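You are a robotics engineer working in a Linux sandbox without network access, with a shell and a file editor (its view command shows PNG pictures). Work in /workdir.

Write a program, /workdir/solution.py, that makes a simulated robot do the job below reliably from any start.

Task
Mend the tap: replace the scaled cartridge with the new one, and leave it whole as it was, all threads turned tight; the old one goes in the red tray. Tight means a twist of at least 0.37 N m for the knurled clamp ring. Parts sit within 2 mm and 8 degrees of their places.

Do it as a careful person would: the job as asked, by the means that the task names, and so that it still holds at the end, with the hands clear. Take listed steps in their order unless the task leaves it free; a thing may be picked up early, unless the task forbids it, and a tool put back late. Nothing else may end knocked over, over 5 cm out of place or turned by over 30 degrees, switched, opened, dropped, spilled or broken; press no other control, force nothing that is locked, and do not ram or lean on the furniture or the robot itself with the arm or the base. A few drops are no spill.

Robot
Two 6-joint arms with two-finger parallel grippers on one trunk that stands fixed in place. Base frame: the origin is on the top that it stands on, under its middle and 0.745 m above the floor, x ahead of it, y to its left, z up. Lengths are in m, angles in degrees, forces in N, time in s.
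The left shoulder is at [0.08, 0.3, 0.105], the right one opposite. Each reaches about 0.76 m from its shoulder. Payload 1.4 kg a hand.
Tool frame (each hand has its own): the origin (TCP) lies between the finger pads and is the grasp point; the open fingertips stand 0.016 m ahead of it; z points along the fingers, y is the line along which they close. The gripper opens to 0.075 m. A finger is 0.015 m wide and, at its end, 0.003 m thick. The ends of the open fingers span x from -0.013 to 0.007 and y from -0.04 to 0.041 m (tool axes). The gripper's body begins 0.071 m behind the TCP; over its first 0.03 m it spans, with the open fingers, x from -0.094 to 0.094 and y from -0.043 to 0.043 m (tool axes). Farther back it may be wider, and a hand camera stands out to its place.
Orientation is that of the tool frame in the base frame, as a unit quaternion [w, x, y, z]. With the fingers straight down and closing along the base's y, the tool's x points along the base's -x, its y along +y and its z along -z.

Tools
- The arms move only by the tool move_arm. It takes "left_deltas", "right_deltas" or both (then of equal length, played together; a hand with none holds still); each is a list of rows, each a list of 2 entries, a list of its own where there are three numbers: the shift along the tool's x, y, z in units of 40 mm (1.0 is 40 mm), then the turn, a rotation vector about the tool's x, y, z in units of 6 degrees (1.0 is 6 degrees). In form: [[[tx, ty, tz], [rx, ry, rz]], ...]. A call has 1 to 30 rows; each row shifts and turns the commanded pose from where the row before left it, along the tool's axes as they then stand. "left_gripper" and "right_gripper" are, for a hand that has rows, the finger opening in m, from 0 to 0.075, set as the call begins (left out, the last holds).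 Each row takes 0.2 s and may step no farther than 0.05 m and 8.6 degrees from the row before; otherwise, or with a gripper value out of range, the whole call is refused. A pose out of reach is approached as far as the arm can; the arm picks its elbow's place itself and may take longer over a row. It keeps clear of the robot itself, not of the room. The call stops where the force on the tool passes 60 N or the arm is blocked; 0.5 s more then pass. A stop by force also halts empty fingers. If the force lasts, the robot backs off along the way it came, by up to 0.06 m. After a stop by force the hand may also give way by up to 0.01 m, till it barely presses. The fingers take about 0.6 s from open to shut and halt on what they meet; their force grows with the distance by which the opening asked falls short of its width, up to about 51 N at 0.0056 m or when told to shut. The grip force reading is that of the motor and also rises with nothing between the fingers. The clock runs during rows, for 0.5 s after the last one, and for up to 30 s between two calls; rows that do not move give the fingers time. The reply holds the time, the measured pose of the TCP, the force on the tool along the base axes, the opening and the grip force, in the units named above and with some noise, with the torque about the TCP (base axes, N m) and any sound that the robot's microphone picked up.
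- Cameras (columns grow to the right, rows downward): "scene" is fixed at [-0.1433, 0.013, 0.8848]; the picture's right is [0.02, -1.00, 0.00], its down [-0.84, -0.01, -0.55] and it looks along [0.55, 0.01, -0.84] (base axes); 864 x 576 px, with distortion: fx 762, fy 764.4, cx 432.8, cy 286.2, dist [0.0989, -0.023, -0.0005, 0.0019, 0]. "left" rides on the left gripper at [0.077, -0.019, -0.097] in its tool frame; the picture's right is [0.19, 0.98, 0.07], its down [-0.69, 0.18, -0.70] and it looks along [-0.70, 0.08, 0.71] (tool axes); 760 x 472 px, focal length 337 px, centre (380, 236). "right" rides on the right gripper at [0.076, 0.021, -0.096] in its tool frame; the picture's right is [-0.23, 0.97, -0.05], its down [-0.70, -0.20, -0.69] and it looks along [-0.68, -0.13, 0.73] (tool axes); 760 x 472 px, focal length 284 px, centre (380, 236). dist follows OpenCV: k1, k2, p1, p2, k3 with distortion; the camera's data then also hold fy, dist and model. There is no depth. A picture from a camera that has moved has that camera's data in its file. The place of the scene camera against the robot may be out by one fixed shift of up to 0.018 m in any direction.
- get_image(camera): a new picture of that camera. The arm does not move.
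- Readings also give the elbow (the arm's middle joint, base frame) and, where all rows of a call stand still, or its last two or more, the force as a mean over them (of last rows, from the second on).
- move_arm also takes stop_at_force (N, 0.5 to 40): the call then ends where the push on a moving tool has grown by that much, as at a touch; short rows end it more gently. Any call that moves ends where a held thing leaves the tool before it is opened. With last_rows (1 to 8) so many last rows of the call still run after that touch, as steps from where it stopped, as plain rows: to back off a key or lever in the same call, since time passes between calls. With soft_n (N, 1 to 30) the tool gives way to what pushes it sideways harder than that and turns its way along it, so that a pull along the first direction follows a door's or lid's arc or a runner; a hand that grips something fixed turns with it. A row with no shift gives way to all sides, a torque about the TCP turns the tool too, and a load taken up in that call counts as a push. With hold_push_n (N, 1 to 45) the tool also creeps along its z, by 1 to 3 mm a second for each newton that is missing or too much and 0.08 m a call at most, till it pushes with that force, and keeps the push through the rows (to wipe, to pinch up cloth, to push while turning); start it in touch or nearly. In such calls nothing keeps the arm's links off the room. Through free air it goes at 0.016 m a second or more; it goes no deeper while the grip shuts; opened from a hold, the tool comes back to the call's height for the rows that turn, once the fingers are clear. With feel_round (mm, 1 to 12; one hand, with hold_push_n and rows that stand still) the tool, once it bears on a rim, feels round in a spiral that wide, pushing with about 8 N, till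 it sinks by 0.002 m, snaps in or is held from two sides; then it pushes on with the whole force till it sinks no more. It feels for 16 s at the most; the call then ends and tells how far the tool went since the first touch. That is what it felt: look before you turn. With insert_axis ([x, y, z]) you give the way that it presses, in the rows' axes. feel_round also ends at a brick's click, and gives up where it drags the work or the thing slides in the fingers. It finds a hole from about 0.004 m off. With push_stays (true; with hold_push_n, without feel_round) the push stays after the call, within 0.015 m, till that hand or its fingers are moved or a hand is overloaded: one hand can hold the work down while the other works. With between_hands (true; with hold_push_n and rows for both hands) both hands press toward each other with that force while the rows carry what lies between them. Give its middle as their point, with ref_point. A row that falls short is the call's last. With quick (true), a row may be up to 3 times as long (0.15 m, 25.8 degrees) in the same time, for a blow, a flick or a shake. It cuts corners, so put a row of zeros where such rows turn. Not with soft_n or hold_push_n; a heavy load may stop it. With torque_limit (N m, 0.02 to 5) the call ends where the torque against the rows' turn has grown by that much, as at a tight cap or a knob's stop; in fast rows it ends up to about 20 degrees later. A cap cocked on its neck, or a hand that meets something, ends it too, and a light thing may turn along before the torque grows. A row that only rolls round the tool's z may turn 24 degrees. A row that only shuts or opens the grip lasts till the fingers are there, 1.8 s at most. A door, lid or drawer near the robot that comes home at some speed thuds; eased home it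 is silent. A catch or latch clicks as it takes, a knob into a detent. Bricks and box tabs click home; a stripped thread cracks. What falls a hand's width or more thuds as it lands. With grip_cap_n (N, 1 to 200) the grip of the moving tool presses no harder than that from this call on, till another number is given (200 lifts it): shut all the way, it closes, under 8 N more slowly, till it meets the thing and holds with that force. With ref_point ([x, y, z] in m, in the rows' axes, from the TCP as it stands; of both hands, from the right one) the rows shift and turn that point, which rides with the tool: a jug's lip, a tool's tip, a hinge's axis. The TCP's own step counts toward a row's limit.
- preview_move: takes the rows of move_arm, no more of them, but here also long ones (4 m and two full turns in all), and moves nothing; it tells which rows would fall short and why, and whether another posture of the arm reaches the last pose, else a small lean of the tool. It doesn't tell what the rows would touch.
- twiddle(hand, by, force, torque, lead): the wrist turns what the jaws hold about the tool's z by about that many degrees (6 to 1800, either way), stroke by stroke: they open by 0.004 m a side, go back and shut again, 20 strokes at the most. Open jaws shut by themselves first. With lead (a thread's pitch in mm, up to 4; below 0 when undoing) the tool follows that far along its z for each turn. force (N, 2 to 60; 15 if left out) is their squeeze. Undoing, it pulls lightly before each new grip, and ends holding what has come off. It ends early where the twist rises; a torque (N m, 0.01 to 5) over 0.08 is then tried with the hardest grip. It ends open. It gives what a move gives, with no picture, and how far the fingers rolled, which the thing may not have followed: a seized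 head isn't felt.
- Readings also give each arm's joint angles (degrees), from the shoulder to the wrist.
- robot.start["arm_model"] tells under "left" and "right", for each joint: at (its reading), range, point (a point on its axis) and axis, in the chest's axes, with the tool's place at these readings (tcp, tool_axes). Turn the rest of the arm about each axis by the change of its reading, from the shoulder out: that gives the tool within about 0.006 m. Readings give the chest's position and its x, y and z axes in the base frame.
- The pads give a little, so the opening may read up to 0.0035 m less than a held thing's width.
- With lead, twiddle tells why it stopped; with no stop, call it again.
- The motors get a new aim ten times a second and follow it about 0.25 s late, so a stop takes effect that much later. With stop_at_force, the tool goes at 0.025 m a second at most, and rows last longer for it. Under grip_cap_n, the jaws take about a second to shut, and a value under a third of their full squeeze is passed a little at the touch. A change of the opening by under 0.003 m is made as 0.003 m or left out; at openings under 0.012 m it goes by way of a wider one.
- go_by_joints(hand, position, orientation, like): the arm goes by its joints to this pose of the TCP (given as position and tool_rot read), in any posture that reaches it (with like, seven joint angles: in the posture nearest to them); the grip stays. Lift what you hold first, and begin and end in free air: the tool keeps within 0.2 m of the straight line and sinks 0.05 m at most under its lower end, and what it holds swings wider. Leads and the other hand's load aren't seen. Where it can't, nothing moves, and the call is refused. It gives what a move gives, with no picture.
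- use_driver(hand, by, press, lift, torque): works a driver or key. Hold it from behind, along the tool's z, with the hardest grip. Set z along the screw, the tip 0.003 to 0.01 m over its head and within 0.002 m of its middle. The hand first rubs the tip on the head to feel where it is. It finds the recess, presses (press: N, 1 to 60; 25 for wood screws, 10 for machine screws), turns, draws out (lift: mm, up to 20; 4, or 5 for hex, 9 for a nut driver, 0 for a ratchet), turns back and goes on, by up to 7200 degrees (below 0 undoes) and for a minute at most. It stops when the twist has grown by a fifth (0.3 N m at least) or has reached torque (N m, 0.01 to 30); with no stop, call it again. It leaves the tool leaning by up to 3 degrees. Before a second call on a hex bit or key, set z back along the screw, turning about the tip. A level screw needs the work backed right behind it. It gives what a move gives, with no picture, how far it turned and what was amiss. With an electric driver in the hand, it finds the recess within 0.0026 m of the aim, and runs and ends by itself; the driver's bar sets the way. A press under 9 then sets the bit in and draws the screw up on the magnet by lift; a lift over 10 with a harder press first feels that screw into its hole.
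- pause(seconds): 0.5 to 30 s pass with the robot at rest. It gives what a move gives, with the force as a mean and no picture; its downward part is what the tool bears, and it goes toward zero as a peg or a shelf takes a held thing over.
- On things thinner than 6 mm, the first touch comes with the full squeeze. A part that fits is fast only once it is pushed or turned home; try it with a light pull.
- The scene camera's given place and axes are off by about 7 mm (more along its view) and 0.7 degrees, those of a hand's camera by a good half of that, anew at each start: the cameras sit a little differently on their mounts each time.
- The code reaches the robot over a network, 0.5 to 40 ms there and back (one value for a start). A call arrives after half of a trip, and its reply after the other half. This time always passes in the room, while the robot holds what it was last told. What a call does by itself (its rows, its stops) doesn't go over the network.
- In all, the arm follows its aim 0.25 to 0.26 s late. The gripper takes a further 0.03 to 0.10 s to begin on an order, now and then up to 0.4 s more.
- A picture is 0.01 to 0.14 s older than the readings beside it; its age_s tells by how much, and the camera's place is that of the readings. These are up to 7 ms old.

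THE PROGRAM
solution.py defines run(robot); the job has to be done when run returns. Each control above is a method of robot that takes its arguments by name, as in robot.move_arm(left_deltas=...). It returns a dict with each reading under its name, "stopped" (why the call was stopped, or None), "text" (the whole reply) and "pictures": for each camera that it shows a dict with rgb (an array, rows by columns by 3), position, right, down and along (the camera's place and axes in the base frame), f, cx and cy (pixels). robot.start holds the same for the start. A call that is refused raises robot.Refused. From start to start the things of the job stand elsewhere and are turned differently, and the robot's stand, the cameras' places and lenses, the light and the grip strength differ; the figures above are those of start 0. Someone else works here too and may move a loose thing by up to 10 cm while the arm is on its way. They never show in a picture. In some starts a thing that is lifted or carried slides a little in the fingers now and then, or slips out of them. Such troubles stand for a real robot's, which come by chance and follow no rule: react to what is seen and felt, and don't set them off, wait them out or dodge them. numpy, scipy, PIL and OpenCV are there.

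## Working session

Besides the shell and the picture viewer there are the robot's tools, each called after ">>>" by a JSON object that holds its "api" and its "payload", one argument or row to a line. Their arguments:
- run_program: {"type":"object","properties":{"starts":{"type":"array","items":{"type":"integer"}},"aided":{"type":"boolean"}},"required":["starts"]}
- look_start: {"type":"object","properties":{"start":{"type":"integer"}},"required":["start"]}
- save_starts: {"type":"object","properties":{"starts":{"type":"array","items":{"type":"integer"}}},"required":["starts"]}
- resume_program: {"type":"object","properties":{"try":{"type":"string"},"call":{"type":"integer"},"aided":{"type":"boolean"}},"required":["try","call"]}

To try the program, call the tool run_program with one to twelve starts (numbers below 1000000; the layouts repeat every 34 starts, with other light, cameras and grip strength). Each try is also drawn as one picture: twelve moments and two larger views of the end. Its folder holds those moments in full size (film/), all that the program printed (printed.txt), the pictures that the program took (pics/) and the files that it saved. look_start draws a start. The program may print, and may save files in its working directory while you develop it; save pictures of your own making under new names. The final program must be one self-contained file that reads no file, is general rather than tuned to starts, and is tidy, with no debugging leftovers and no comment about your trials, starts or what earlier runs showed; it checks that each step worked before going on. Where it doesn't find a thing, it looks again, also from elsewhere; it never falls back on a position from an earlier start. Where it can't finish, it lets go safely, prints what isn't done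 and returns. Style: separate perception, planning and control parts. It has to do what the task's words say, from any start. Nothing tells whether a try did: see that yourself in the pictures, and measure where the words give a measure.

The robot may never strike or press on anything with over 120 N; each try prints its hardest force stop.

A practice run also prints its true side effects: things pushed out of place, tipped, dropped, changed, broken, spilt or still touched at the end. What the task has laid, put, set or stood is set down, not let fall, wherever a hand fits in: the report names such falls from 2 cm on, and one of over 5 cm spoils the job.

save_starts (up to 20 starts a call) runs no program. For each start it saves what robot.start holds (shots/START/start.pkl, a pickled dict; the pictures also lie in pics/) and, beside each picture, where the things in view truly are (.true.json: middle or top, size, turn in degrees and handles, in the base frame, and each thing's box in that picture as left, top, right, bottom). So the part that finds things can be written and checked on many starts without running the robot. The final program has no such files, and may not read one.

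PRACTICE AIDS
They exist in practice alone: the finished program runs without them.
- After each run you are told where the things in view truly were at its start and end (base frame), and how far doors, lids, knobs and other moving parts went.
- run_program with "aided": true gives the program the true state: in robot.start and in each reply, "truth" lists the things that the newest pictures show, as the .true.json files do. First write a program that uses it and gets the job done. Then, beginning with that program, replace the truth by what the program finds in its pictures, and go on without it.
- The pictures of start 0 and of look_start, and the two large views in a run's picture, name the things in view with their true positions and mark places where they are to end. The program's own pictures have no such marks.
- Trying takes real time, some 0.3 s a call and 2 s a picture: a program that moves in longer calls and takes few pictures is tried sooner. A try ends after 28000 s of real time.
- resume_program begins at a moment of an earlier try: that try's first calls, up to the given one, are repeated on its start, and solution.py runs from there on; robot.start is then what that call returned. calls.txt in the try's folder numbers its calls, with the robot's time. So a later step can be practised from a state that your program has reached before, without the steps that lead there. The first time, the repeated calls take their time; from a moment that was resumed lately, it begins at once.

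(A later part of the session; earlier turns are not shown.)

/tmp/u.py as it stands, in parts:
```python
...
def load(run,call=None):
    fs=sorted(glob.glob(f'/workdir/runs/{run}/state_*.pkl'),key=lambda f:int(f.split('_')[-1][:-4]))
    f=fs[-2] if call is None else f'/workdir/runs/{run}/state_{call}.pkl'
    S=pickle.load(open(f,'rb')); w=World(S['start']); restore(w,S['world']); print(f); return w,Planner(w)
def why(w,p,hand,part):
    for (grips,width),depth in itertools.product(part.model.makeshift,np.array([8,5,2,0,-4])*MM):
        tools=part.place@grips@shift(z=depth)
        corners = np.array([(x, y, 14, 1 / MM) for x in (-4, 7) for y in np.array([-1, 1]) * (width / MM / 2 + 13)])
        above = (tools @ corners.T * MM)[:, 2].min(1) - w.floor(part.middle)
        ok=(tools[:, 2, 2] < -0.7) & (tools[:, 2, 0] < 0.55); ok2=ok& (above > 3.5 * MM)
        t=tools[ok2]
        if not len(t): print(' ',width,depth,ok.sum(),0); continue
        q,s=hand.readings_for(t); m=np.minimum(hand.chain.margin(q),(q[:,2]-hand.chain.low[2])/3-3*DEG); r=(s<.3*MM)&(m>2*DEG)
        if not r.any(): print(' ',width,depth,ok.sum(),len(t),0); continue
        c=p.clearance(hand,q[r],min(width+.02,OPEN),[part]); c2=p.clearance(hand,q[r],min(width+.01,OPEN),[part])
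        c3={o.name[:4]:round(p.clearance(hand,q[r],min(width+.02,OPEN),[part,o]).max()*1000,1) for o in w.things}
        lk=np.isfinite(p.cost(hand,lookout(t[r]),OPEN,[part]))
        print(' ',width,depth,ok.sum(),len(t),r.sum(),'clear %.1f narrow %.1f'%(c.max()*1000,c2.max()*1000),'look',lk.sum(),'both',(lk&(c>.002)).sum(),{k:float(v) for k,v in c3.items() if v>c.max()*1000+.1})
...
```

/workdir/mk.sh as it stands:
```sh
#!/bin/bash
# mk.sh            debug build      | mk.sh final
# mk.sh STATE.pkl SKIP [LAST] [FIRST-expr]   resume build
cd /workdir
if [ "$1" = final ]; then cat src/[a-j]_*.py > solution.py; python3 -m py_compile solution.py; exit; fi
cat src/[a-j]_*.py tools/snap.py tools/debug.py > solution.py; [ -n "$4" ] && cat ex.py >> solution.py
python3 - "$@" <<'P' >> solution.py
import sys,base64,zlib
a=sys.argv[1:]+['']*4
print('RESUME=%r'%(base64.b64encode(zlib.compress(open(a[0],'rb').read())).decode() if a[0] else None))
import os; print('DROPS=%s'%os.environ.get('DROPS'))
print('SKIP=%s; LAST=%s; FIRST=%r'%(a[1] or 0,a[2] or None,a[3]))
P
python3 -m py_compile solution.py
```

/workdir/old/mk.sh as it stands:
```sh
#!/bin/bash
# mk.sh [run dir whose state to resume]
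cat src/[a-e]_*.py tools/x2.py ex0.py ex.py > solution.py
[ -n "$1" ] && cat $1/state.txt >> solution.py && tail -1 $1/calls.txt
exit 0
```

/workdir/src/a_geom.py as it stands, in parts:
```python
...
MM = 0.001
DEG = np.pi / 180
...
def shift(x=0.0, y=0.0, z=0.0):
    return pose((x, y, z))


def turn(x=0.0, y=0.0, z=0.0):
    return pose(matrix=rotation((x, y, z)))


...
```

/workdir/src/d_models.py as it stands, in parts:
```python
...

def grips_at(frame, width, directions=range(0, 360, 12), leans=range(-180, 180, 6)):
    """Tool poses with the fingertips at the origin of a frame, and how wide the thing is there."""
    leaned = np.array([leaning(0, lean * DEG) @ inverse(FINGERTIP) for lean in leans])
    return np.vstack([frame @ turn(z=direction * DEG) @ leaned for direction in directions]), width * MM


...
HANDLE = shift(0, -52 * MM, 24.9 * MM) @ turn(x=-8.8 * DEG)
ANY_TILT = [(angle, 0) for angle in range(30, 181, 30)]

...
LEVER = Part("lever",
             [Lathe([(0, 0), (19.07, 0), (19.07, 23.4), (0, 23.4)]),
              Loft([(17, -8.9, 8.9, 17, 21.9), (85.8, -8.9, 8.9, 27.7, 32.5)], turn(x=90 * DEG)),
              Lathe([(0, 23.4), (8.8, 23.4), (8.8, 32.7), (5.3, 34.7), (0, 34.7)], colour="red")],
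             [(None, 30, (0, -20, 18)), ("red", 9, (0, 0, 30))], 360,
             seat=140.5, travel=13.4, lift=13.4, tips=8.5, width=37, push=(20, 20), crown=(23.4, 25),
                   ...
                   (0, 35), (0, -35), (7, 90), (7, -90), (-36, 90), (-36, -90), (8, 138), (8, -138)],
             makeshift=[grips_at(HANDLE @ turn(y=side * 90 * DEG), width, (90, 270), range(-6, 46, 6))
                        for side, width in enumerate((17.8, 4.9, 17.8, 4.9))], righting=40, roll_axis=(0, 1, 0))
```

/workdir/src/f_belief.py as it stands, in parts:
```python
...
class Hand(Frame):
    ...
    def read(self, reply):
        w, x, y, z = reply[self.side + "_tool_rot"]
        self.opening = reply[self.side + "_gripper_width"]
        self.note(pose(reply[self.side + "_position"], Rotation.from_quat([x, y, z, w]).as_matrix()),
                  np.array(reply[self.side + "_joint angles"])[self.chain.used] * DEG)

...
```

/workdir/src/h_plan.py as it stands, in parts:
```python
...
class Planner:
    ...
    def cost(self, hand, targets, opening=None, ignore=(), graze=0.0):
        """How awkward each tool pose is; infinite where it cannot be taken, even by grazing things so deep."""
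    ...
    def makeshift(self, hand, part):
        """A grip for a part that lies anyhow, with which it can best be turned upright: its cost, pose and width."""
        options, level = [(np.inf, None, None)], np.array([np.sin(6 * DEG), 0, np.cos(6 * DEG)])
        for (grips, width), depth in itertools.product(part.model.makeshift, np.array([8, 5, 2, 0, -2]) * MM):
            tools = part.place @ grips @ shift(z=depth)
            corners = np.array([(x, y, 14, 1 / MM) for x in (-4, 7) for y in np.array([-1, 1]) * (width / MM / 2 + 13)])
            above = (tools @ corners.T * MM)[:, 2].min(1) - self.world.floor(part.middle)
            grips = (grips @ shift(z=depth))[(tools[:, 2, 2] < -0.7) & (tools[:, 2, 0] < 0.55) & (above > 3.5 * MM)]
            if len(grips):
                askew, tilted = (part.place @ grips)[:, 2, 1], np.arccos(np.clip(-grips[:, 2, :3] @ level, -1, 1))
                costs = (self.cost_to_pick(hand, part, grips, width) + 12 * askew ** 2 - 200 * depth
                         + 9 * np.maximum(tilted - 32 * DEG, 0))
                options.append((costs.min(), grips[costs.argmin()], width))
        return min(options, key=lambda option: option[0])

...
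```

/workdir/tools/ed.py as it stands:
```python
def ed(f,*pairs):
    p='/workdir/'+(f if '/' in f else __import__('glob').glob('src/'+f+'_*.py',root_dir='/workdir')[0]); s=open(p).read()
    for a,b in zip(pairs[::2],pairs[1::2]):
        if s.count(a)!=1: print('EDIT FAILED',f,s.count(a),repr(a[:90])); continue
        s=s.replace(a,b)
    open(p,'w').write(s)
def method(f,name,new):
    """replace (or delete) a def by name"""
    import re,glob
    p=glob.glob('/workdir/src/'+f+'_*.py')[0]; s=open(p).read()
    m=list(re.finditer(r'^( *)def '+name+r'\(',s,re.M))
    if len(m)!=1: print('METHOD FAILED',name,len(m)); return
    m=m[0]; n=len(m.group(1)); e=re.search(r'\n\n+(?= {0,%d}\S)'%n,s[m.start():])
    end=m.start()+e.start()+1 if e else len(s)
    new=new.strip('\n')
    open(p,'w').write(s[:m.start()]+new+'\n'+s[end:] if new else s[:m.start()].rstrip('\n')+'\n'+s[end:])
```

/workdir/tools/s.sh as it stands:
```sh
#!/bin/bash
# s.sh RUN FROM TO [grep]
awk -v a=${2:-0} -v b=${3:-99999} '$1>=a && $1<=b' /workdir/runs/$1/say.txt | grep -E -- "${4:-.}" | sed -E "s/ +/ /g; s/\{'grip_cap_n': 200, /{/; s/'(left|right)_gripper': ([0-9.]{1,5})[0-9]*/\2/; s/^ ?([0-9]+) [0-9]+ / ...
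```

```bash
cd /workdir && export OMP_NUM_THREADS=1 OPENBLAS_NUM_THREADS=1 && cat > /tmp/v.py <<'E'
__name__='x'
exec(open('/tmp/u.py').read())
w,p=load('037_start103',601); part=w.lever
sets={'neg':[grips_at(shift(z=7*MM), 37, [s+a for s in (0,180) for a in range(-36,37,12)], range(-126,-53,6))],
'pos':[grips_at(shift(z=7*MM), 37, [s+a for s in (0,180) for a in range(-36,37,12)], range(54,127,6))],
 'hub':[grips_at(shift(z=8*MM), 37)]}
for k,v in sets.items():
    LEVER.makeshift=v
    for h in w.hands:
        c,g,wd=p.makeshift(h,part)
        print(k,h.side,round(float(c),1), None if g is None else g[:3,:3].round(2).tolist())
E
python3 /tmp/v.py; ls runs/037_start103; W=150 tools/s.sh 037_start103 560 700 | tail -50
```

```text
/workdir/runs/037_start103/state_601.pkl
neg left 11.7 [[-0.0, -0.41, -0.91], [-0.0, 0.91, -0.41], [1.0, 0.0, -0.0]]
neg right 12.2 [[0.1, -0.41, -0.91], [0.04, 0.91, -0.4], [0.99, 0.0, 0.1]]
pos left inf None
pos right 15.9 [[-0.57, 0.21, -0.79], [-0.12, -0.98, -0.17], [-0.81, 0.0, 0.59]]
hub left 11.6 [[-0.0, -0.41, -0.91], [-0.0, 0.91, -0.41], [1.0, 0.0, -0.0]]
hub right 12.4 [[0.1, -0.41, -0.91], [0.04, 0.91, -0.4], [0.99, 0.0, 0.1]]
calls.txt
film
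film.png
looks.pkl
moves.pkl
pics
printed.txt
say.txt
solution.py
state_0.pkl
state_11.pkl
state_128.pkl
state_144.pkl
state_145.pkl
state_153.pkl
state_186.pkl
state_203.pkl
state_204.pkl
state_214.pkl
state_244.pkl
state_259.pkl
state_260.pkl
state_268.pkl
state_301.pkl
state_31.pkl
state_318.pkl
state_319.pkl
state_32.pkl
state_330.pkl
state_363.pkl
state_379.pkl
state_380.pkl
state_388.pkl
state_40.pkl
state_425.pkl
state_441.pkl
state_498.pkl
state_539.pkl
state_585.pkl
state_600.pkl
state_601.pkl
state_610.pkl
state_612.pkl
state_621.pkl
state_623.pkl
state_632.pkl
state_634.pkl
state_643.pkl
state_645.pkl
state_654.pkl
state_656.pkl
state_665.pkl
state_667.pkl
state_676.pkl
state_678.pkl
state_72.pkl
state_87.pkl
state_88.pkl
state_96.pkl
678 >grasp left lever grip_anyhow
678 !! TROUBLE Unreachable no reachable pose to grip the lever
678 >recover _
678 >get_clear
678 >take_off lever
678 >fetch lever
678 >pick_up lever _ choose_grip
678 >rest right
678 >rest right
678 >rest right left
678 >rest right
678 >grasp left lever grip_anyhow
678 !! TROUBLE Unreachable no reachable pose to grip the lever
678 >recover _
678 >get_clear
678 >take_off lever
678 >fetch lever
678 >pick_up lever _ choose_grip
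678 >rest right
678 >rest right
678 >rest right left
678 >rest right
678 >grasp left lever grip_anyhow
678 !! TROUBLE Unreachable no reachable pose to grip the lever
678 >recover _
678 >get_clear
678 >take_off lever
678 >fetch lever
678 >pick_up lever _ choose_grip
678 >rest right
678 >rest right
678 >rest right left
678 >rest right
678 >grasp left lever grip_anyhow
678 !! TROUBLE Unreachable no reachable pose to grip the lever
678 >recover _
678 >get_clear
678 >take_off lever
678 >fetch lever
678 >pick_up lever _ choose_grip
678 >rest right
678 >rest right
678 >rest right left
678 >rest right
678 >grasp left lever grip_anyhow
678 !! TROUBLE Unreachable no reachable pose to grip the lever
678 >withdraw
678 >rest left
678 >rest right
678 END cpu 959
```

```bash
cd /workdir && cat > /tmp/e.py <<'E'
exec(open('tools/ed.py').read())
ed('d','''def grips_at(frame, width, directions=range(0, 360, 12), leans=range(-180, 180, 6)):
    """Tool poses with the fingertips at the origin of a frame, and how wide the thing is there."""''',
'''def grips_at(frame, width, directions=range(0, 360, 12), leans=range(-180, 180, 6), cost=0.0):
    """Tool poses with the fingertips at the origin of a frame, how wide the thing is there, and what they cost."""''',
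'for direction in directions]), width * MM\n','for direction in directions]), width * MM, cost\n',
'''ANY_TILT = ''','''HANDLE_GRIPS = [grips_at(HANDLE @ turn(y=side * 90 * DEG), width, (90, 270), range(-6, 46, 6))
                for side, width in enumerate((17.8, 4.9, 17.8, 4.9))]
HUB_GRIPS = grips_at(shift(z=7 * MM), 37, [side + askew for side in (0, 180) for askew in range(-36, 37, 12)],
                     range(-126, -53, 6), cost=30.0)
ANY_TILT = ''',
'''             makeshift=[grips_at(HANDLE @ turn(y=side * 90 * DEG), width, (90, 270), range(-6, 46, 6))
                        for side, width in enumerate((17.8, 4.9, 17.8, 4.9))], righting=40, roll_axis=(0, 1, 0))''',
'''             makeshift=[*HANDLE_GRIPS, HUB_GRIPS], righting=40, roll_axis=(0, 1, 0))''')
ed('h','for (grips, width), depth in itertools.product','for (grips, width, cost), depth in itertools.product',
'+ 9 * np.maximum(tilted - 32 * DEG, 0))','+ 9 * np.maximum(tilted - 32 * DEG, 0) + cost)')
E
python3 /tmp/e.py; sed -i 's/for (grips,width),depth/for (grips,width,_),depth/' /tmp/u.py; grep -n makeshift src/[e-g]_*.py tools/*.py | head -20; ./mk.sh runs/037_start103/state_601.pkl 10 "" "[('r',j.push_on,w.lever)]"; cat ex.py | head -30
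```

```text
src/f_belief.py:154:        self.makeshift = None  # the width at which it is gripped, if that is not by its proper grip
src/f_belief.py:158:        return self.makeshift or self.model.width
def ex(j):
    w=j.world; arm=j.left; part=w.lever; res={}
    j.survey()
    def cycle(width,dz):
        j.take_off(part); angle=j.fetch(part); j.hold_tap(); j.line_up(part,angle); arm.heard=''
        j.start_on(part,angle); part.model.push=(6,8); j.push_home(part); j.let_go_on_tap(part)
        out='grip'
        if 'snap' not in arm.heard:
            on_top=shift(0,0,dz*MM)@j.plan.press(part)
            j.travel(arm,j.tap.place@raised(on_top,12*MM-dz*MM*.4),width*MM); j.look(arm,j.tap)
            arm.settle(j.tap.place@raised(on_top,5*MM),1*MM)
            try:
                for force in (3,16,22,28,34,40,45,50):
                    if 'snap' not in arm.heard:
                        arm.bear(arm.line(j.tap.place@on_top),-force*UP,(0.008,3*DEG)); out='%d/%.0f'%(force,arm.reply['left_wrist_force'][2])
            except Stopped: out='STOP%d'%force
            if 'snap' not in arm.heard: out+='NOSNAP'
            arm.relax(); arm.back_off(); j.look_from_both_sides(part)
        res.setdefault(width,[]).append(out); w.seat(part); w.left.troubled.clear()
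    try:
        for rep in range(6):
            for v in ((25,0),(0,11.3)): j.attempt(cycle,*v)
    finally: print(res)
```

>>> {"api": "resume_program", "payload": {
  "try": "037_start103",
  "call": 601,
  "aided": true
}}

```text
start 103: the program ran to its end; ended at 1694 s after 123 calls; force stops 0; side effects: none; picture: runs/038_start103/film.png
truly, at the start (base frame, m): spare basin mixer middle [0.229, 0.077, 0.053], turned -103.0 degrees; new cartridge middle [0.17, 0.27, 0.031], turned 84.0 degrees; dome cover middle [0.26, 0.07, 0.113], turned -103.0 degrees; mixer lever middle [0.228, 0.078, 0.15], turned -103.0 degrees; lever plug middle [0.26, 0.07, 0.16], turned -103.0 degrees; red tray top [0.276, -0.106, -0.003], turned -90.0 degrees; mixer leaflet middle [0.527, 0.263, 0.125], turned -92.0 degrees; grey spares tray middle [0.267, 0.294, -0.001], turned -94.0 degrees; orange t-shirt middle [0.524, -0.137, 0.015], its own corners (two of the hem, then the upper outer ends) [[0.573, -0.112, -0.004], [0.52, -0.143, -0.006], [0.489, -0.077, -0.006], [0.572, -0.25, -0.006]], the middle of its top edge [0.48, -0.174, -0.005], 22% lying open; red tray middle [0.276, -0.106, 0.007], turned -90.0 degrees
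truly, at the end (base frame, m): spare basin mixer middle [0.229, 0.078, 0.053], turned -103.0 degrees; new cartridge middle [0.17, 0.27, 0.031], turned 84.0 degrees; dome cover middle [0.26, 0.071, 0.113], turned -103.0 degrees; mixer lever middle [0.228, 0.077, 0.15], turned -101.0 degrees; lever plug middle [0.26, 0.071, 0.16], turned -101.0 degrees; red tray top [0.276, -0.106, -0.003], turned -90.0 degrees; grey spares tray middle [0.267, 0.294, -0.001], turned -94.0 degrees; mixer leaflet middle [0.527, 0.263, 0.125], turned -92.0 degrees; red tray middle [0.276, -0.106, 0.007], turned -90.0 degrees; orange t-shirt middle [0.524, -0.137, 0.015], its own corners (two of the hem, then the upper outer ends) [[0.573, -0.112, -0.004], [0.52, -0.143, -0.006], [0.489, -0.077, -0.006], [0.572, -0.25, -0.006]], the middle of its top edge [0.48, -0.174, -0.005], 22% lying open
The tap is mended.
```

```bash
cd /workdir && grep -E '^[0-9]+ (>(grasp|park|set_down|snap|line_up|seek|inspect)|!!)' runs/038_start103/say.txt | cut -c1-130; ./mk.sh; awk 'length>120' src/*.py | wc -l
```

```text
0
```

```bash
cd /workdir && W=130 tools/s.sh 038_start103 0 2000 '>grasp|>park|>set_down|snap|>line_up|>seek|!!' | head -30
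```

```text
601 >grasp left lever grip_anyhow
608 >park left lever left
608 >set_down left lever _
622 >grasp right lever grip_anyhow
631 >park right lever left
631 >set_down right lever _
645 >grasp right lever choose_grip
654 >park right lever left
654 >set_down right lever _
664 >grasp left lever choose_grip
678 >line_up lever 0
705 >snap_home lever
715 l 3 [264.3 78.0 167.0] w25.3 g0 F [0 -0 35] Tz-0.06 ## heard: snap
```

>>> {"api": "run_program", "payload": {
  "starts": [108,109,110,111,112,113,114,115,118,119,120,121],
  "aided": true
}}

```text
start 108: the program ran to its end; ended at 767 s after 501 calls; force stops 0; side effects: none; picture: runs/039_start108/film.png
truly, at the start (base frame, m): spare basin mixer middle [0.179, 0.116, 0.057], turned -76.0 degrees; new cartridge middle [0.247, 0.303, 0.035], turned 134.0 degrees; dome cover middle [0.21, 0.124, 0.117], turned -76.0 degrees; mixer lever middle [0.178, 0.116, 0.154], turned -76.0 degrees; lever plug middle [0.21, 0.124, 0.163], turned -76.0 degrees; red tray top [0.296, -0.058, 0.001], turned -101.0 degrees; grey spares tray middle [0.31, 0.339, 0.003], turned -88.0 degrees; mixer leaflet middle [0.556, 0.257, 0.129], turned -94.0 degrees; orange t-shirt middle [0.522, -0.073, 0.018], its own corners (two of the hem, then the upper outer ends) [[0.573, -0.051, 0.0], [0.518, -0.079, -0.002], [0.491, -0.011, -0.002], [0.563, -0.189, -0.002]], the middle of its top edge [0.476, -0.107, -0.002], 22% lying open; red tray middle [0.296, -0.058, 0.011], turned -101.0 degrees
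truly, at the end (base frame, m): spare basin mixer middle [0.178, 0.112, 0.057], turned -68.0 degrees; dome cover middle [0.208, 0.124, 0.117], turned -69.0 degrees; mixer lever middle [0.177, 0.111, 0.154], turned -67.0 degrees; lever plug middle [0.208, 0.124, 0.163], turned -67.0 degrees; scaled cartridge middle [0.292, -0.069, 0.035], turned -61.0 degrees; red tray top [0.296, -0.058, 0.001], turned -101.0 degrees; grey spares tray middle [0.31, 0.339, 0.003], turned -88.0 degrees; mixer leaflet middle [0.556, 0.257, 0.129], turned -94.0 degrees; red tray middle [0.296, -0.058, 0.011], turned -101.0 degrees; orange t-shirt middle [0.522, -0.073, 0.018], its own corners (two of the hem, then the upper outer ends) [[0.573, -0.051, 0.0], [0.518, -0.079, -0.002], [0.491, -0.011, -0.002], [0.563, -0.189, -0.002]], the middle of its top edge [0.476, -0.107, -0.002], 22% lying open
Trouble: the clamp ring slipped out of the fingers
Trouble: the new cartridge is not where it was
Trouble: the clamp ring slipped out of the fingers
The tap is mended.

start 109: the program ran to its end; ended at 592 s after 405 calls; force stops 0; side effects: none; picture: runs/039_start109/film.png
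truly, at the start (base frame, m): spare basin mixer middle [0.332, 0.11, 0.051], turned -99.0 degrees; new cartridge middle [0.264, 0.315, 0.029], turned 122.0 degrees; dome cover middle [0.364, 0.105, 0.112], turned -99.0 degrees; mixer lever middle [0.331, 0.11, 0.148], turned -99.0 degrees; lever plug middle [0.364, 0.105, 0.158], turned -99.0 degrees; red tray top [0.388, -0.069, -0.005], turned -76.0 degrees; grey spares tray middle [0.351, 0.36, -0.003], turned -92.0 degrees; mixer leaflet middle [0.608, 0.337, 0.124], turned -93.0 degrees; red tray middle [0.388, -0.069, 0.005], turned -76.0 degrees; orange t-shirt middle [0.579, -0.089, 0.013], its own corners (two of the hem, then the upper outer ends) [[0.631, -0.069, -0.006], [0.575, -0.095, -0.007], [0.551, -0.025, -0.008], [0.615, -0.207, -0.007]], the middle of its top edge [0.531, -0.121, -0.007], 22% lying open
truly, at the end (base frame, m): spare basin mixer middle [0.332, 0.11, 0.051], turned -99.0 degrees; dome cover middle [0.364, 0.105, 0.112], turned -93.0 degrees; mixer lever middle [0.331, 0.111, 0.148], turned -100.0 degrees; lever plug middle [0.364, 0.105, 0.158], turned -100.0 degrees; grey spares tray middle [0.351, 0.36, -0.003], turned -92.0 degrees; mixer leaflet middle [0.608, 0.337, 0.124], turned -93.0 degrees; red tray middle [0.388, -0.069, 0.005], turned -76.0 degrees
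Trouble: the dome slipped out of the fingers
Trouble: stopped in row 1 (left hand): the held thing left the tool; the commanded pose is now the measured one
The tap is mended.

start 110: the program ran to its end; ended at 576 s after 386 calls; force stops 0; side effects: none; picture: runs/039_start110/film.png
truly, at the start (base frame, m): spare basin mixer middle [0.371, 0.102, 0.052], turned -68.0 degrees; new cartridge middle [0.234, 0.296, 0.03], turned -72.0 degrees; dome cover middle [0.4, 0.114, 0.113], turned -68.0 degrees; mixer lever middle [0.369, 0.101, 0.149], turned -68.0 degrees; lever plug middle [0.4, 0.114, 0.159], turned -68.0 degrees; red tray top [0.37, -0.106, -0.004], turned -138.0 degrees; grey spares tray middle [0.329, 0.328, -0.002], turned -90.0 degrees; mixer leaflet middle [0.593, 0.217, 0.125], turned -85.0 degrees; red tray middle [0.37, -0.106, 0.006], turned -138.0 degrees; orange t-shirt middle [0.599, -0.097, 0.014], its own corners (two of the hem, then the upper outer ends) [[0.647, -0.07, -0.005], [0.595, -0.103, -0.006], [0.561, -0.038, -0.007], [0.652, -0.208, -0.006]], the middle of its top edge [0.556, -0.136, -0.006], 22% lying open
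truly, at the end (base frame, m): spare basin mixer middle [0.371, 0.102, 0.052], turned -68.0 degrees; dome cover middle [0.4, 0.114, 0.113], turned -67.0 degrees; mixer lever middle [0.37, 0.101, 0.149], turned -67.0 degrees; lever plug middle [0.4, 0.114, 0.159], turned -67.0 degrees; scaled cartridge middle [0.366, -0.107, 0.03], turned -60.0 degrees; red tray top [0.37, -0.106, -0.004], turned -138.0 degrees; grey spares tray middle [0.329, 0.328, -0.002], turned -90.0 degrees; red tray middle [0.37, -0.106, 0.006], turned -138.0 degrees; mixer leaflet middle [0.593, 0.217, 0.125], turned -85.0 degrees
The tap is mended.

start 111: the program ran to its end; ended at 538 s after 360 calls; force stops 0; side effects: none; picture: runs/039_start111/film.png
truly, at the start (base frame, m): spare basin mixer middle [0.287, 0.059, 0.059], turned -88.0 degrees; new cartridge middle [0.224, 0.291, 0.037], turned 72.0 degrees; dome cover middle [0.319, 0.06, 0.119], turned -88.0 degrees; mixer lever middle [0.286, 0.059, 0.156], turned -88.0 degrees; lever plug middle [0.319, 0.06, 0.165], turned -88.0 degrees; red tray top [0.272, -0.092, 0.003], turned -104.0 degrees; grey spares tray middle [0.308, 0.311, 0.005], turned -102.0 degrees; mixer leaflet middle [0.542, 0.193, 0.131], turned -98.0 degrees; orange t-shirt middle [0.489, -0.15, 0.02], its own corners (two of the hem, then the upper outer ends) [[0.541, -0.133, 0.002], [0.484, -0.156, 0.0], [0.463, -0.085, 0.0], [0.519, -0.27, 0.0]], the middle of its top edge [0.44, -0.18, 0.0], 22% lying open; red tray middle [0.272, -0.092, 0.013], turned -104.0 degrees
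truly, at the end (base frame, m): spare basin mixer middle [0.287, 0.059, 0.059], turned -88.0 degrees; dome cover middle [0.319, 0.06, 0.119], turned -90.0 degrees; mixer lever middle [0.286, 0.059, 0.156], turned -88.0 degrees; lever plug middle [0.319, 0.06, 0.165], turned -88.0 degrees; scaled cartridge middle [0.255, -0.101, 0.037], turned -60.0 degrees; red tray top [0.272, -0.092, 0.003], turned -104.0 degrees; grey spares tray middle [0.308, 0.311, 0.005], turned -102.0 degrees; mixer leaflet middle [0.542, 0.193, 0.131], turned -98.0 degrees; red tray middle [0.272, -0.092, 0.013], turned -104.0 degrees; orange t-shirt middle [0.489, -0.15, 0.02], its own corners (two of the hem, then the upper outer ends) [[0.541, -0.133, 0.002], [0.484, -0.156, 0.0], [0.463, -0.085, 0.0], [0.519, -0.27, 0.0]], the middle of its top edge [0.44, -0.18, 0.0], 22% lying open
The tap is mended.

start 112: the program ran to its end; ended at 641 s after 403 calls; force stops 0; side effects: none; picture: runs/039_start112/film.png
truly, at the start (base frame, m): spare basin mixer middle [0.236, 0.049, 0.051], turned -91.0 degrees; new cartridge middle [0.251, 0.216, 0.029], turned -26.0 degrees; dome cover middle [0.268, 0.048, 0.112], turned -91.0 degrees; mixer lever middle [0.235, 0.049, 0.148], turned -91.0 degrees; lever plug middle [0.268, 0.048, 0.158], turned -91.0 degrees; mixer leaflet middle [0.557, 0.28, 0.124], turned -90.0 degrees; grey spares tray middle [0.301, 0.268, -0.003], turned -86.0 degrees; red tray middle [0.321, -0.14, 0.005], turned -76.0 degrees; orange t-shirt middle [0.558, -0.159, 0.013], its own corners (two of the hem, then the upper outer ends) [[0.608, -0.135, -0.006], [0.554, -0.165, -0.007], [0.525, -0.097, -0.008], [0.604, -0.273, -0.007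]], the middle of its top edge [0.513, -0.194, -0.007], 22% lying open
truly, at the end (base frame, m): spare basin mixer middle [0.236, 0.049, 0.051], turned -91.0 degrees; dome cover middle [0.268, 0.049, 0.112], turned -91.0 degrees; mixer lever middle [0.235, 0.049, 0.148], turned -90.0 degrees; lever plug middle [0.268, 0.049, 0.158], turned -90.0 degrees; scaled cartridge middle [0.311, -0.153, 0.029], turned -61.0 degrees; red tray top [0.321, -0.14, -0.005], turned -76.0 degrees; grey spares tray middle [0.301, 0.268, -0.003], turned -86.0 degrees; mixer leaflet middle [0.557, 0.28, 0.124], turned -90.0 degrees; red tray middle [0.321, -0.14, 0.005], turned -76.0 degrees; orange t-shirt middle [0.558, -0.159, 0.013], its own corners (two of the hem, then the upper outer ends) [[0.608, -0.135, -0.006], [0.554, -0.165, -0.007], [0.525, -0.097, -0.008], [0.604, -0.273, -0.007]], the middle of its top edge [0.513, -0.194, -0.007], 22% lying open
Trouble: the clamp ring slipped out of the fingers
The tap is mended.

start 113: the program ran to its end; ended at 674 s after 421 calls; force stops 0; side effects: none; picture: runs/039_start113/film.png
truly, at the start (base frame, m): spare basin mixer middle [0.19, 0.005, 0.055], turned -95.0 degrees; new cartridge middle [0.219, 0.167, 0.033], turned -89.0 degrees; dome cover middle [0.222, 0.002, 0.116], turned -95.0 degrees; mixer lever middle [0.188, 0.005, 0.152], turned -95.0 degrees; lever plug middle [0.222, 0.002, 0.162], turned -95.0 degrees; red tray top [0.301, -0.161, -0.001], turned -65.0 degrees; mixer leaflet middle [0.533, 0.196, 0.128], turned -86.0 degrees; grey spares tray middle [0.284, 0.206, 0.001], turned -90.0 degrees; red tray middle [0.301, -0.161, 0.009], turned -65.0 degrees; orange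 t-shirt middle [0.524, -0.168, 0.017], its own corners (two of the hem, then the upper outer ends) [[0.573, -0.143, -0.002], [0.52, -0.174, -0.003], [0.488, -0.108, -0.004], [0.572, -0.281, -0.003]], the middle of its top edge [0.48, -0.205, -0.003], 22% lying open
truly, at the end (base frame, m): spare basin mixer middle [0.19, 0.007, 0.055], turned -95.0 degrees; dome cover middle [0.222, 0.004, 0.116], turned -95.0 degrees; mixer lever middle [0.189, 0.007, 0.152], turned -94.0 degrees; lever plug middle [0.222, 0.004, 0.162], turned -94.0 degrees; scaled cartridge middle [0.314, -0.145, 0.033], turned -39.0 degrees; red tray top [0.301, -0.161, -0.001], turned -65.0 degrees; grey spares tray middle [0.284, 0.206, 0.001], turned -90.0 degrees; red tray middle [0.301, -0.161, 0.009], turned -65.0 degrees; mixer leaflet middle [0.533, 0.196, 0.128], turned -86.0 degrees; orange t-shirt middle [0.524, -0.168, 0.017], its own corners (two of the hem, then the upper outer ends) [[0.573, -0.143, -0.002], [0.52, -0.174, -0.003], [0.488, -0.108, -0.004], [0.572, -0.281, -0.003]], the middle of its top edge [0.48, -0.205, -0.003], 22% lying open
The tap is mended.

start 114: the program ran to its end; ended at 649 s after 431 calls; force stops 0; side effects: none; picture: runs/039_start114/film.png
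truly, at the start (base frame, m): spare basin mixer middle [0.276, 0.122, 0.058], turned -62.0 degrees; new cartridge middle [0.29, 0.304, 0.036], turned -89.0 degrees; dome cover middle [0.305, 0.137, 0.119], turned -62.0 degrees; mixer lever middle [0.275, 0.122, 0.155], turned -62.0 degrees; lever plug middle [0.305, 0.137, 0.165], turned -62.0 degrees; red tray top [0.344, -0.085, 0.002], turned -88.0 degrees; grey spares tray middle [0.359, 0.335, 0.004], turned -101.0 degrees; mixer leaflet middle [0.597, 0.242, 0.131], turned -96.0 degrees; red tray middle [0.344, -0.085, 0.012], turned -88.0 degrees; orange t-shirt middle [0.566, -0.106, 0.02], its own corners (two of the hem, then the upper outer ends) [[0.618, -0.088, 0.001], [0.561, -0.111, 0.0], [0.54, -0.041, -0.001], [0.598, -0.224, 0.0]], the middle of its top edge [0.517, -0.136, 0.0], 22% lying open
truly, at the end (base frame, m): spare basin mixer middle [0.276, 0.123, 0.058], turned -62.0 degrees; dome cover middle [0.305, 0.138, 0.119], turned -59.0 degrees; mixer lever middle [0.275, 0.121, 0.155], turned -61.0 degrees; lever plug middle [0.305, 0.138, 0.165], turned -61.0 degrees; scaled cartridge middle [0.34, -0.083, 0.036], turned -60.0 degrees; red tray top [0.344, -0.085, 0.002], turned -88.0 degrees; grey spares tray middle [0.359, 0.335, 0.004], turned -101.0 degrees; mixer leaflet middle [0.597, 0.242, 0.131], turned -96.0 degrees; red tray middle [0.344, -0.085, 0.012], turned -88.0 degrees; orange t-shirt middle [0.566, -0.106, 0.02], its own corners (two of the hem, then the upper outer ends) [[0.618, -0.088, 0.001], [0.561, -0.111, 0.0], [0.54, -0.041, -0.001], [0.598, -0.224, 0.0]], the middle of its top edge [0.517, -0.136, 0.0], 22% lying open
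Trouble: the dome slipped out of the fingers
Trouble: the lever slipped out of the fingers
The tap is mended.

start 115: the program ran to its end; ended at 600 s after 388 calls; force stops 0; side effects: none; picture: runs/039_start115/film.png
truly, at the start (base frame, m): spare basin mixer middle [0.281, 0.102, 0.057], turned -94.0 degrees; new cartridge middle [0.263, 0.301, 0.035], turned -44.0 degrees; dome cover middle [0.313, 0.099, 0.118], turned -94.0 degrees; mixer lever middle [0.28, 0.102, 0.154], turned -94.0 degrees; lever plug middle [0.313, 0.099, 0.164], turned -94.0 degrees; red tray top [0.367, -0.102, 0.001], turned -79.0 degrees; grey spares tray middle [0.316, 0.326, 0.003], turned -101.0 degrees; mixer leaflet middle [0.608, 0.271, 0.13], turned -84.0 degrees; red tray middle [0.367, -0.102, 0.011], turned -79.0 degrees; orange t-shirt middle [0.603, -0.081, 0.019], its own corners (two of the hem, then the upper outer ends) [[0.651, -0.054, 0.0], [0.6, -0.088, -0.001], [0.565, -0.023, -0.002], [0.657, -0.192, -0.001]], the middle of its top edge [0.561, -0.121, -0.001], 22% lying open
truly, at the end (base frame, m): spare basin mixer middle [0.281, 0.102, 0.057], turned -94.0 degrees; dome cover middle [0.313, 0.099, 0.118], turned -96.0 degrees; mixer lever middle [0.28, 0.101, 0.154], turned -93.0 degrees; lever plug middle [0.313, 0.099, 0.164], turned -93.0 degrees; scaled cartridge middle [0.355, -0.115, 0.035], turned -139.0 degrees; red tray top [0.367, -0.102, 0.001], turned -79.0 degrees; grey spares tray middle [0.316, 0.326, 0.003], turned -101.0 degrees; red tray middle [0.367, -0.102, 0.011], turned -79.0 degrees; mixer leaflet middle [0.608, 0.271, 0.13], turned -84.0 degrees
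Trouble: the clamp ring is not where it was
The tap is mended.

start 118: the program ran to its end; ended at 562 s after 386 calls; force stops 0; side effects: none; picture: runs/039_start118/film.png
truly, at the start (base frame, m): spare basin mixer middle [0.224, 0.116, 0.058], turned -93.0 degrees; new cartridge middle [0.184, 0.3, 0.036], turned 81.0 degrees; dome cover middle [0.256, 0.114, 0.118], turned -93.0 degrees; mixer lever middle [0.223, 0.116, 0.155], turned -93.0 degrees; lever plug middle [0.256, 0.114, 0.165], turned -93.0 degrees; red tray top [0.288, -0.066, 0.002], turned -64.0 degrees; mixer leaflet middle [0.525, 0.254, 0.13], turned -93.0 degrees; grey spares tray middle [0.286, 0.325, 0.004], turned -99.0 degrees; orange t-shirt middle [0.499, -0.118, 0.02], its own corners (two of the hem, then the upper outer ends) [[0.551, -0.098, 0.001], [0.495, -0.124, -0.001], [0.47, -0.054, -0.001], [0.536, -0.235, -0.001]], the middle of its top edge [0.452, -0.15, 0.0], 22% lying open; red tray middle [0.288, -0.066, 0.012], turned -64.0 degrees
truly, at the end (base frame, m): spare basin mixer middle [0.224, 0.116, 0.058], turned -93.0 degrees; dome cover middle [0.256, 0.115, 0.118], turned -88.0 degrees; mixer lever middle [0.223, 0.116, 0.155], turned -93.0 degrees; lever plug middle [0.256, 0.115, 0.165], turned -93.0 degrees; scaled cartridge middle [0.285, -0.088, 0.036], turned -140.0 degrees; red tray top [0.288, -0.066, 0.002], turned -64.0 degrees; grey spares tray middle [0.286, 0.325, 0.004], turned -99.0 degrees; mixer leaflet middle [0.525, 0.254, 0.13], turned -93.0 degrees; red tray middle [0.288, -0.066, 0.012], turned -64.0 degrees; orange t-shirt middle [0.499, -0.118, 0.02], its own corners (two of the hem, then the upper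 outer ends) [[0.551, -0.098, 0.001], [0.495, -0.124, -0.001], [0.47, -0.054, -0.001], [0.536, -0.235, -0.001]], the middle of its top edge [0.452, -0.15, 0.0], 22% lying open
The tap is mended.

start 119: the program ran to its end; ended at 661 s after 448 calls; force stops 0; side effects: none; picture: runs/039_start119/film.png
truly, at the start (base frame, m): spare basin mixer middle [0.333, 0.207, 0.057], turned -60.0 degrees; new cartridge middle [0.228, 0.434, 0.035], turned -124.0 degrees; dome cover middle [0.36, 0.223, 0.118], turned -60.0 degrees; mixer lever middle [0.332, 0.207, 0.154], turned -60.0 degrees; lever plug middle [0.36, 0.223, 0.164], turned -60.0 degrees; red tray top [0.366, 0.034, 0.001], turned -83.0 degrees; mixer leaflet middle [0.579, 0.438, 0.13], turned -86.0 degrees; grey spares tray middle [0.302, 0.49, 0.003], turned -101.0 degrees; red tray middle [0.366, 0.034, 0.011], turned -83.0 degrees; orange t-shirt middle [0.59, 0.051, 0.019], its own corners (two of the hem, then the upper outer ends) [[0.638, 0.08, 0.0], [0.587, 0.045, -0.001], [0.552, 0.109, -0.002], [0.646, -0.058, -0.001]], the middle of its top edge [0.549, 0.012, -0.001], 22% lying open
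truly, at the end (base frame, m): spare basin mixer middle [0.332, 0.207, 0.057], turned -60.0 degrees; dome cover middle [0.36, 0.223, 0.118], turned -60.0 degrees; mixer lever middle [0.331, 0.207, 0.154], turned -61.0 degrees; lever plug middle [0.36, 0.223, 0.164], turned -61.0 degrees; scaled cartridge middle [0.366, 0.026, 0.035], turned -160.0 degrees; red tray top [0.366, 0.034, 0.001], turned -83.0 degrees; grey spares tray middle [0.302, 0.491, 0.003], turned -101.0 degrees; mixer leaflet middle [0.579, 0.438, 0.13], turned -86.0 degrees; red tray middle [0.366, 0.034, 0.011], turned -83.0 degrees
Trouble: a pose was out of reach
Trouble: the new cartridge does not sit in its place
The tap is mended.

start 120: the program ran to its end; ended at 580 s after 398 calls; force stops 0; side effects: none; picture: runs/039_start120/film.png
truly, at the start (base frame, m): spare basin mixer middle [0.344, 0.099, 0.06], turned -70.0 degrees; new cartridge middle [0.267, 0.272, 0.038], turned -50.0 degrees; dome cover middle [0.374, 0.11, 0.12], turned -70.0 degrees; mixer lever middle [0.343, 0.099, 0.157], turned -70.0 degrees; lever plug middle [0.374, 0.11, 0.166], turned -70.0 degrees; red tray top [0.363, -0.061, 0.004], turned -79.0 degrees; grey spares tray middle [0.323, 0.32, 0.006], turned -85.0 degrees; mixer leaflet middle [0.559, 0.392, 0.132], turned -83.0 degrees; red tray middle [0.363, -0.061, 0.014], turned -79.0 degrees; orange t-shirt middle [0.603, -0.042, 0.021], its own corners (two of the hem, then the upper outer ends) [[0.65, -0.014, 0.003], [0.6, -0.049, 0.001], [0.564, 0.015, 0.001], [0.659, -0.152, 0.001]], the middle of its top edge [0.562, -0.082, 0.001], 22% lying open
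truly, at the end (base frame, m): spare basin mixer middle [0.344, 0.1, 0.06], turned -70.0 degrees; dome cover middle [0.374, 0.11, 0.12], turned -69.0 degrees; mixer lever middle [0.343, 0.099, 0.157], turned -70.0 degrees; lever plug middle [0.374, 0.11, 0.166], turned -70.0 degrees; scaled cartridge middle [0.352, -0.074, 0.038], turned -61.0 degrees; red tray top [0.363, -0.061, 0.004], turned -79.0 degrees; grey spares tray middle [0.323, 0.32, 0.006], turned -85.0 degrees; mixer leaflet middle [0.559, 0.392, 0.132], turned -83.0 degrees; red tray middle [0.363, -0.061, 0.014], turned -79.0 degrees
The tap is mended.

start 121: the program ran to its end; ended at 555 s after 369 calls; force stops 0; side effects: none; picture: runs/039_start121/film.png
truly, at the start (base frame, m): spare basin mixer middle [0.172, 0.058, 0.057], turned -101.0 degrees; new cartridge middle [0.2, 0.252, 0.035], turned 65.0 degrees; dome cover middle [0.203, 0.052, 0.118], turned -101.0 degrees; mixer lever middle [0.171, 0.059, 0.154], turned -101.0 degrees; lever plug middle [0.203, 0.052, 0.164], turned -101.0 degrees; red tray top [0.244, -0.146, 0.001], turned -88.0 degrees; orange t-shirt middle [0.462, -0.167, 0.019], its own corners (two of the hem, then the upper outer ends) [[0.514, -0.149, 0.0], [0.457, -0.173, -0.001], [0.435, -0.103, -0.002], [0.495, -0.286, -0.001]], the middle of its top edge [0.413, -0.198, -0.001], 22% lying open; grey spares tray middle [0.26, 0.293, 0.003], turned -91.0 degrees; mixer leaflet middle [0.515, 0.153, 0.13], turned -91.0 degrees; red tray middle [0.244, -0.146, 0.011], turned -88.0 degrees
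truly, at the end (base frame, m): spare basin mixer middle [0.171, 0.061, 0.057], turned -100.0 degrees; dome cover middle [0.203, 0.055, 0.118], turned -99.0 degrees; mixer lever middle [0.17, 0.06, 0.154], turned -99.0 degrees; lever plug middle [0.203, 0.055, 0.164], turned -99.0 degrees; scaled cartridge middle [0.244, -0.147, 0.035], turned -58.0 degrees; red tray top [0.244, -0.146, 0.001], turned -88.0 degrees; grey spares tray middle [0.26, 0.293, 0.003], turned -91.0 degrees; red tray middle [0.244, -0.146, 0.011], turned -88.0 degrees; orange t-shirt middle [0.462, -0.167, 0.019], its own corners (two of the hem, then the upper outer ends) [[0.514, -0.149, 0.0], [0.457, -0.173, -0.001], [0.435, -0.103, -0.002], [0.495, -0.286, -0.001]], the middle of its top edge [0.413, -0.198, -0.001], 22% lying open; mixer leaflet middle [0.515, 0.153, 0.13], turned -91.0 degrees
Trouble: the clamp ring slipped out of the fingers
The tap is mended.
```

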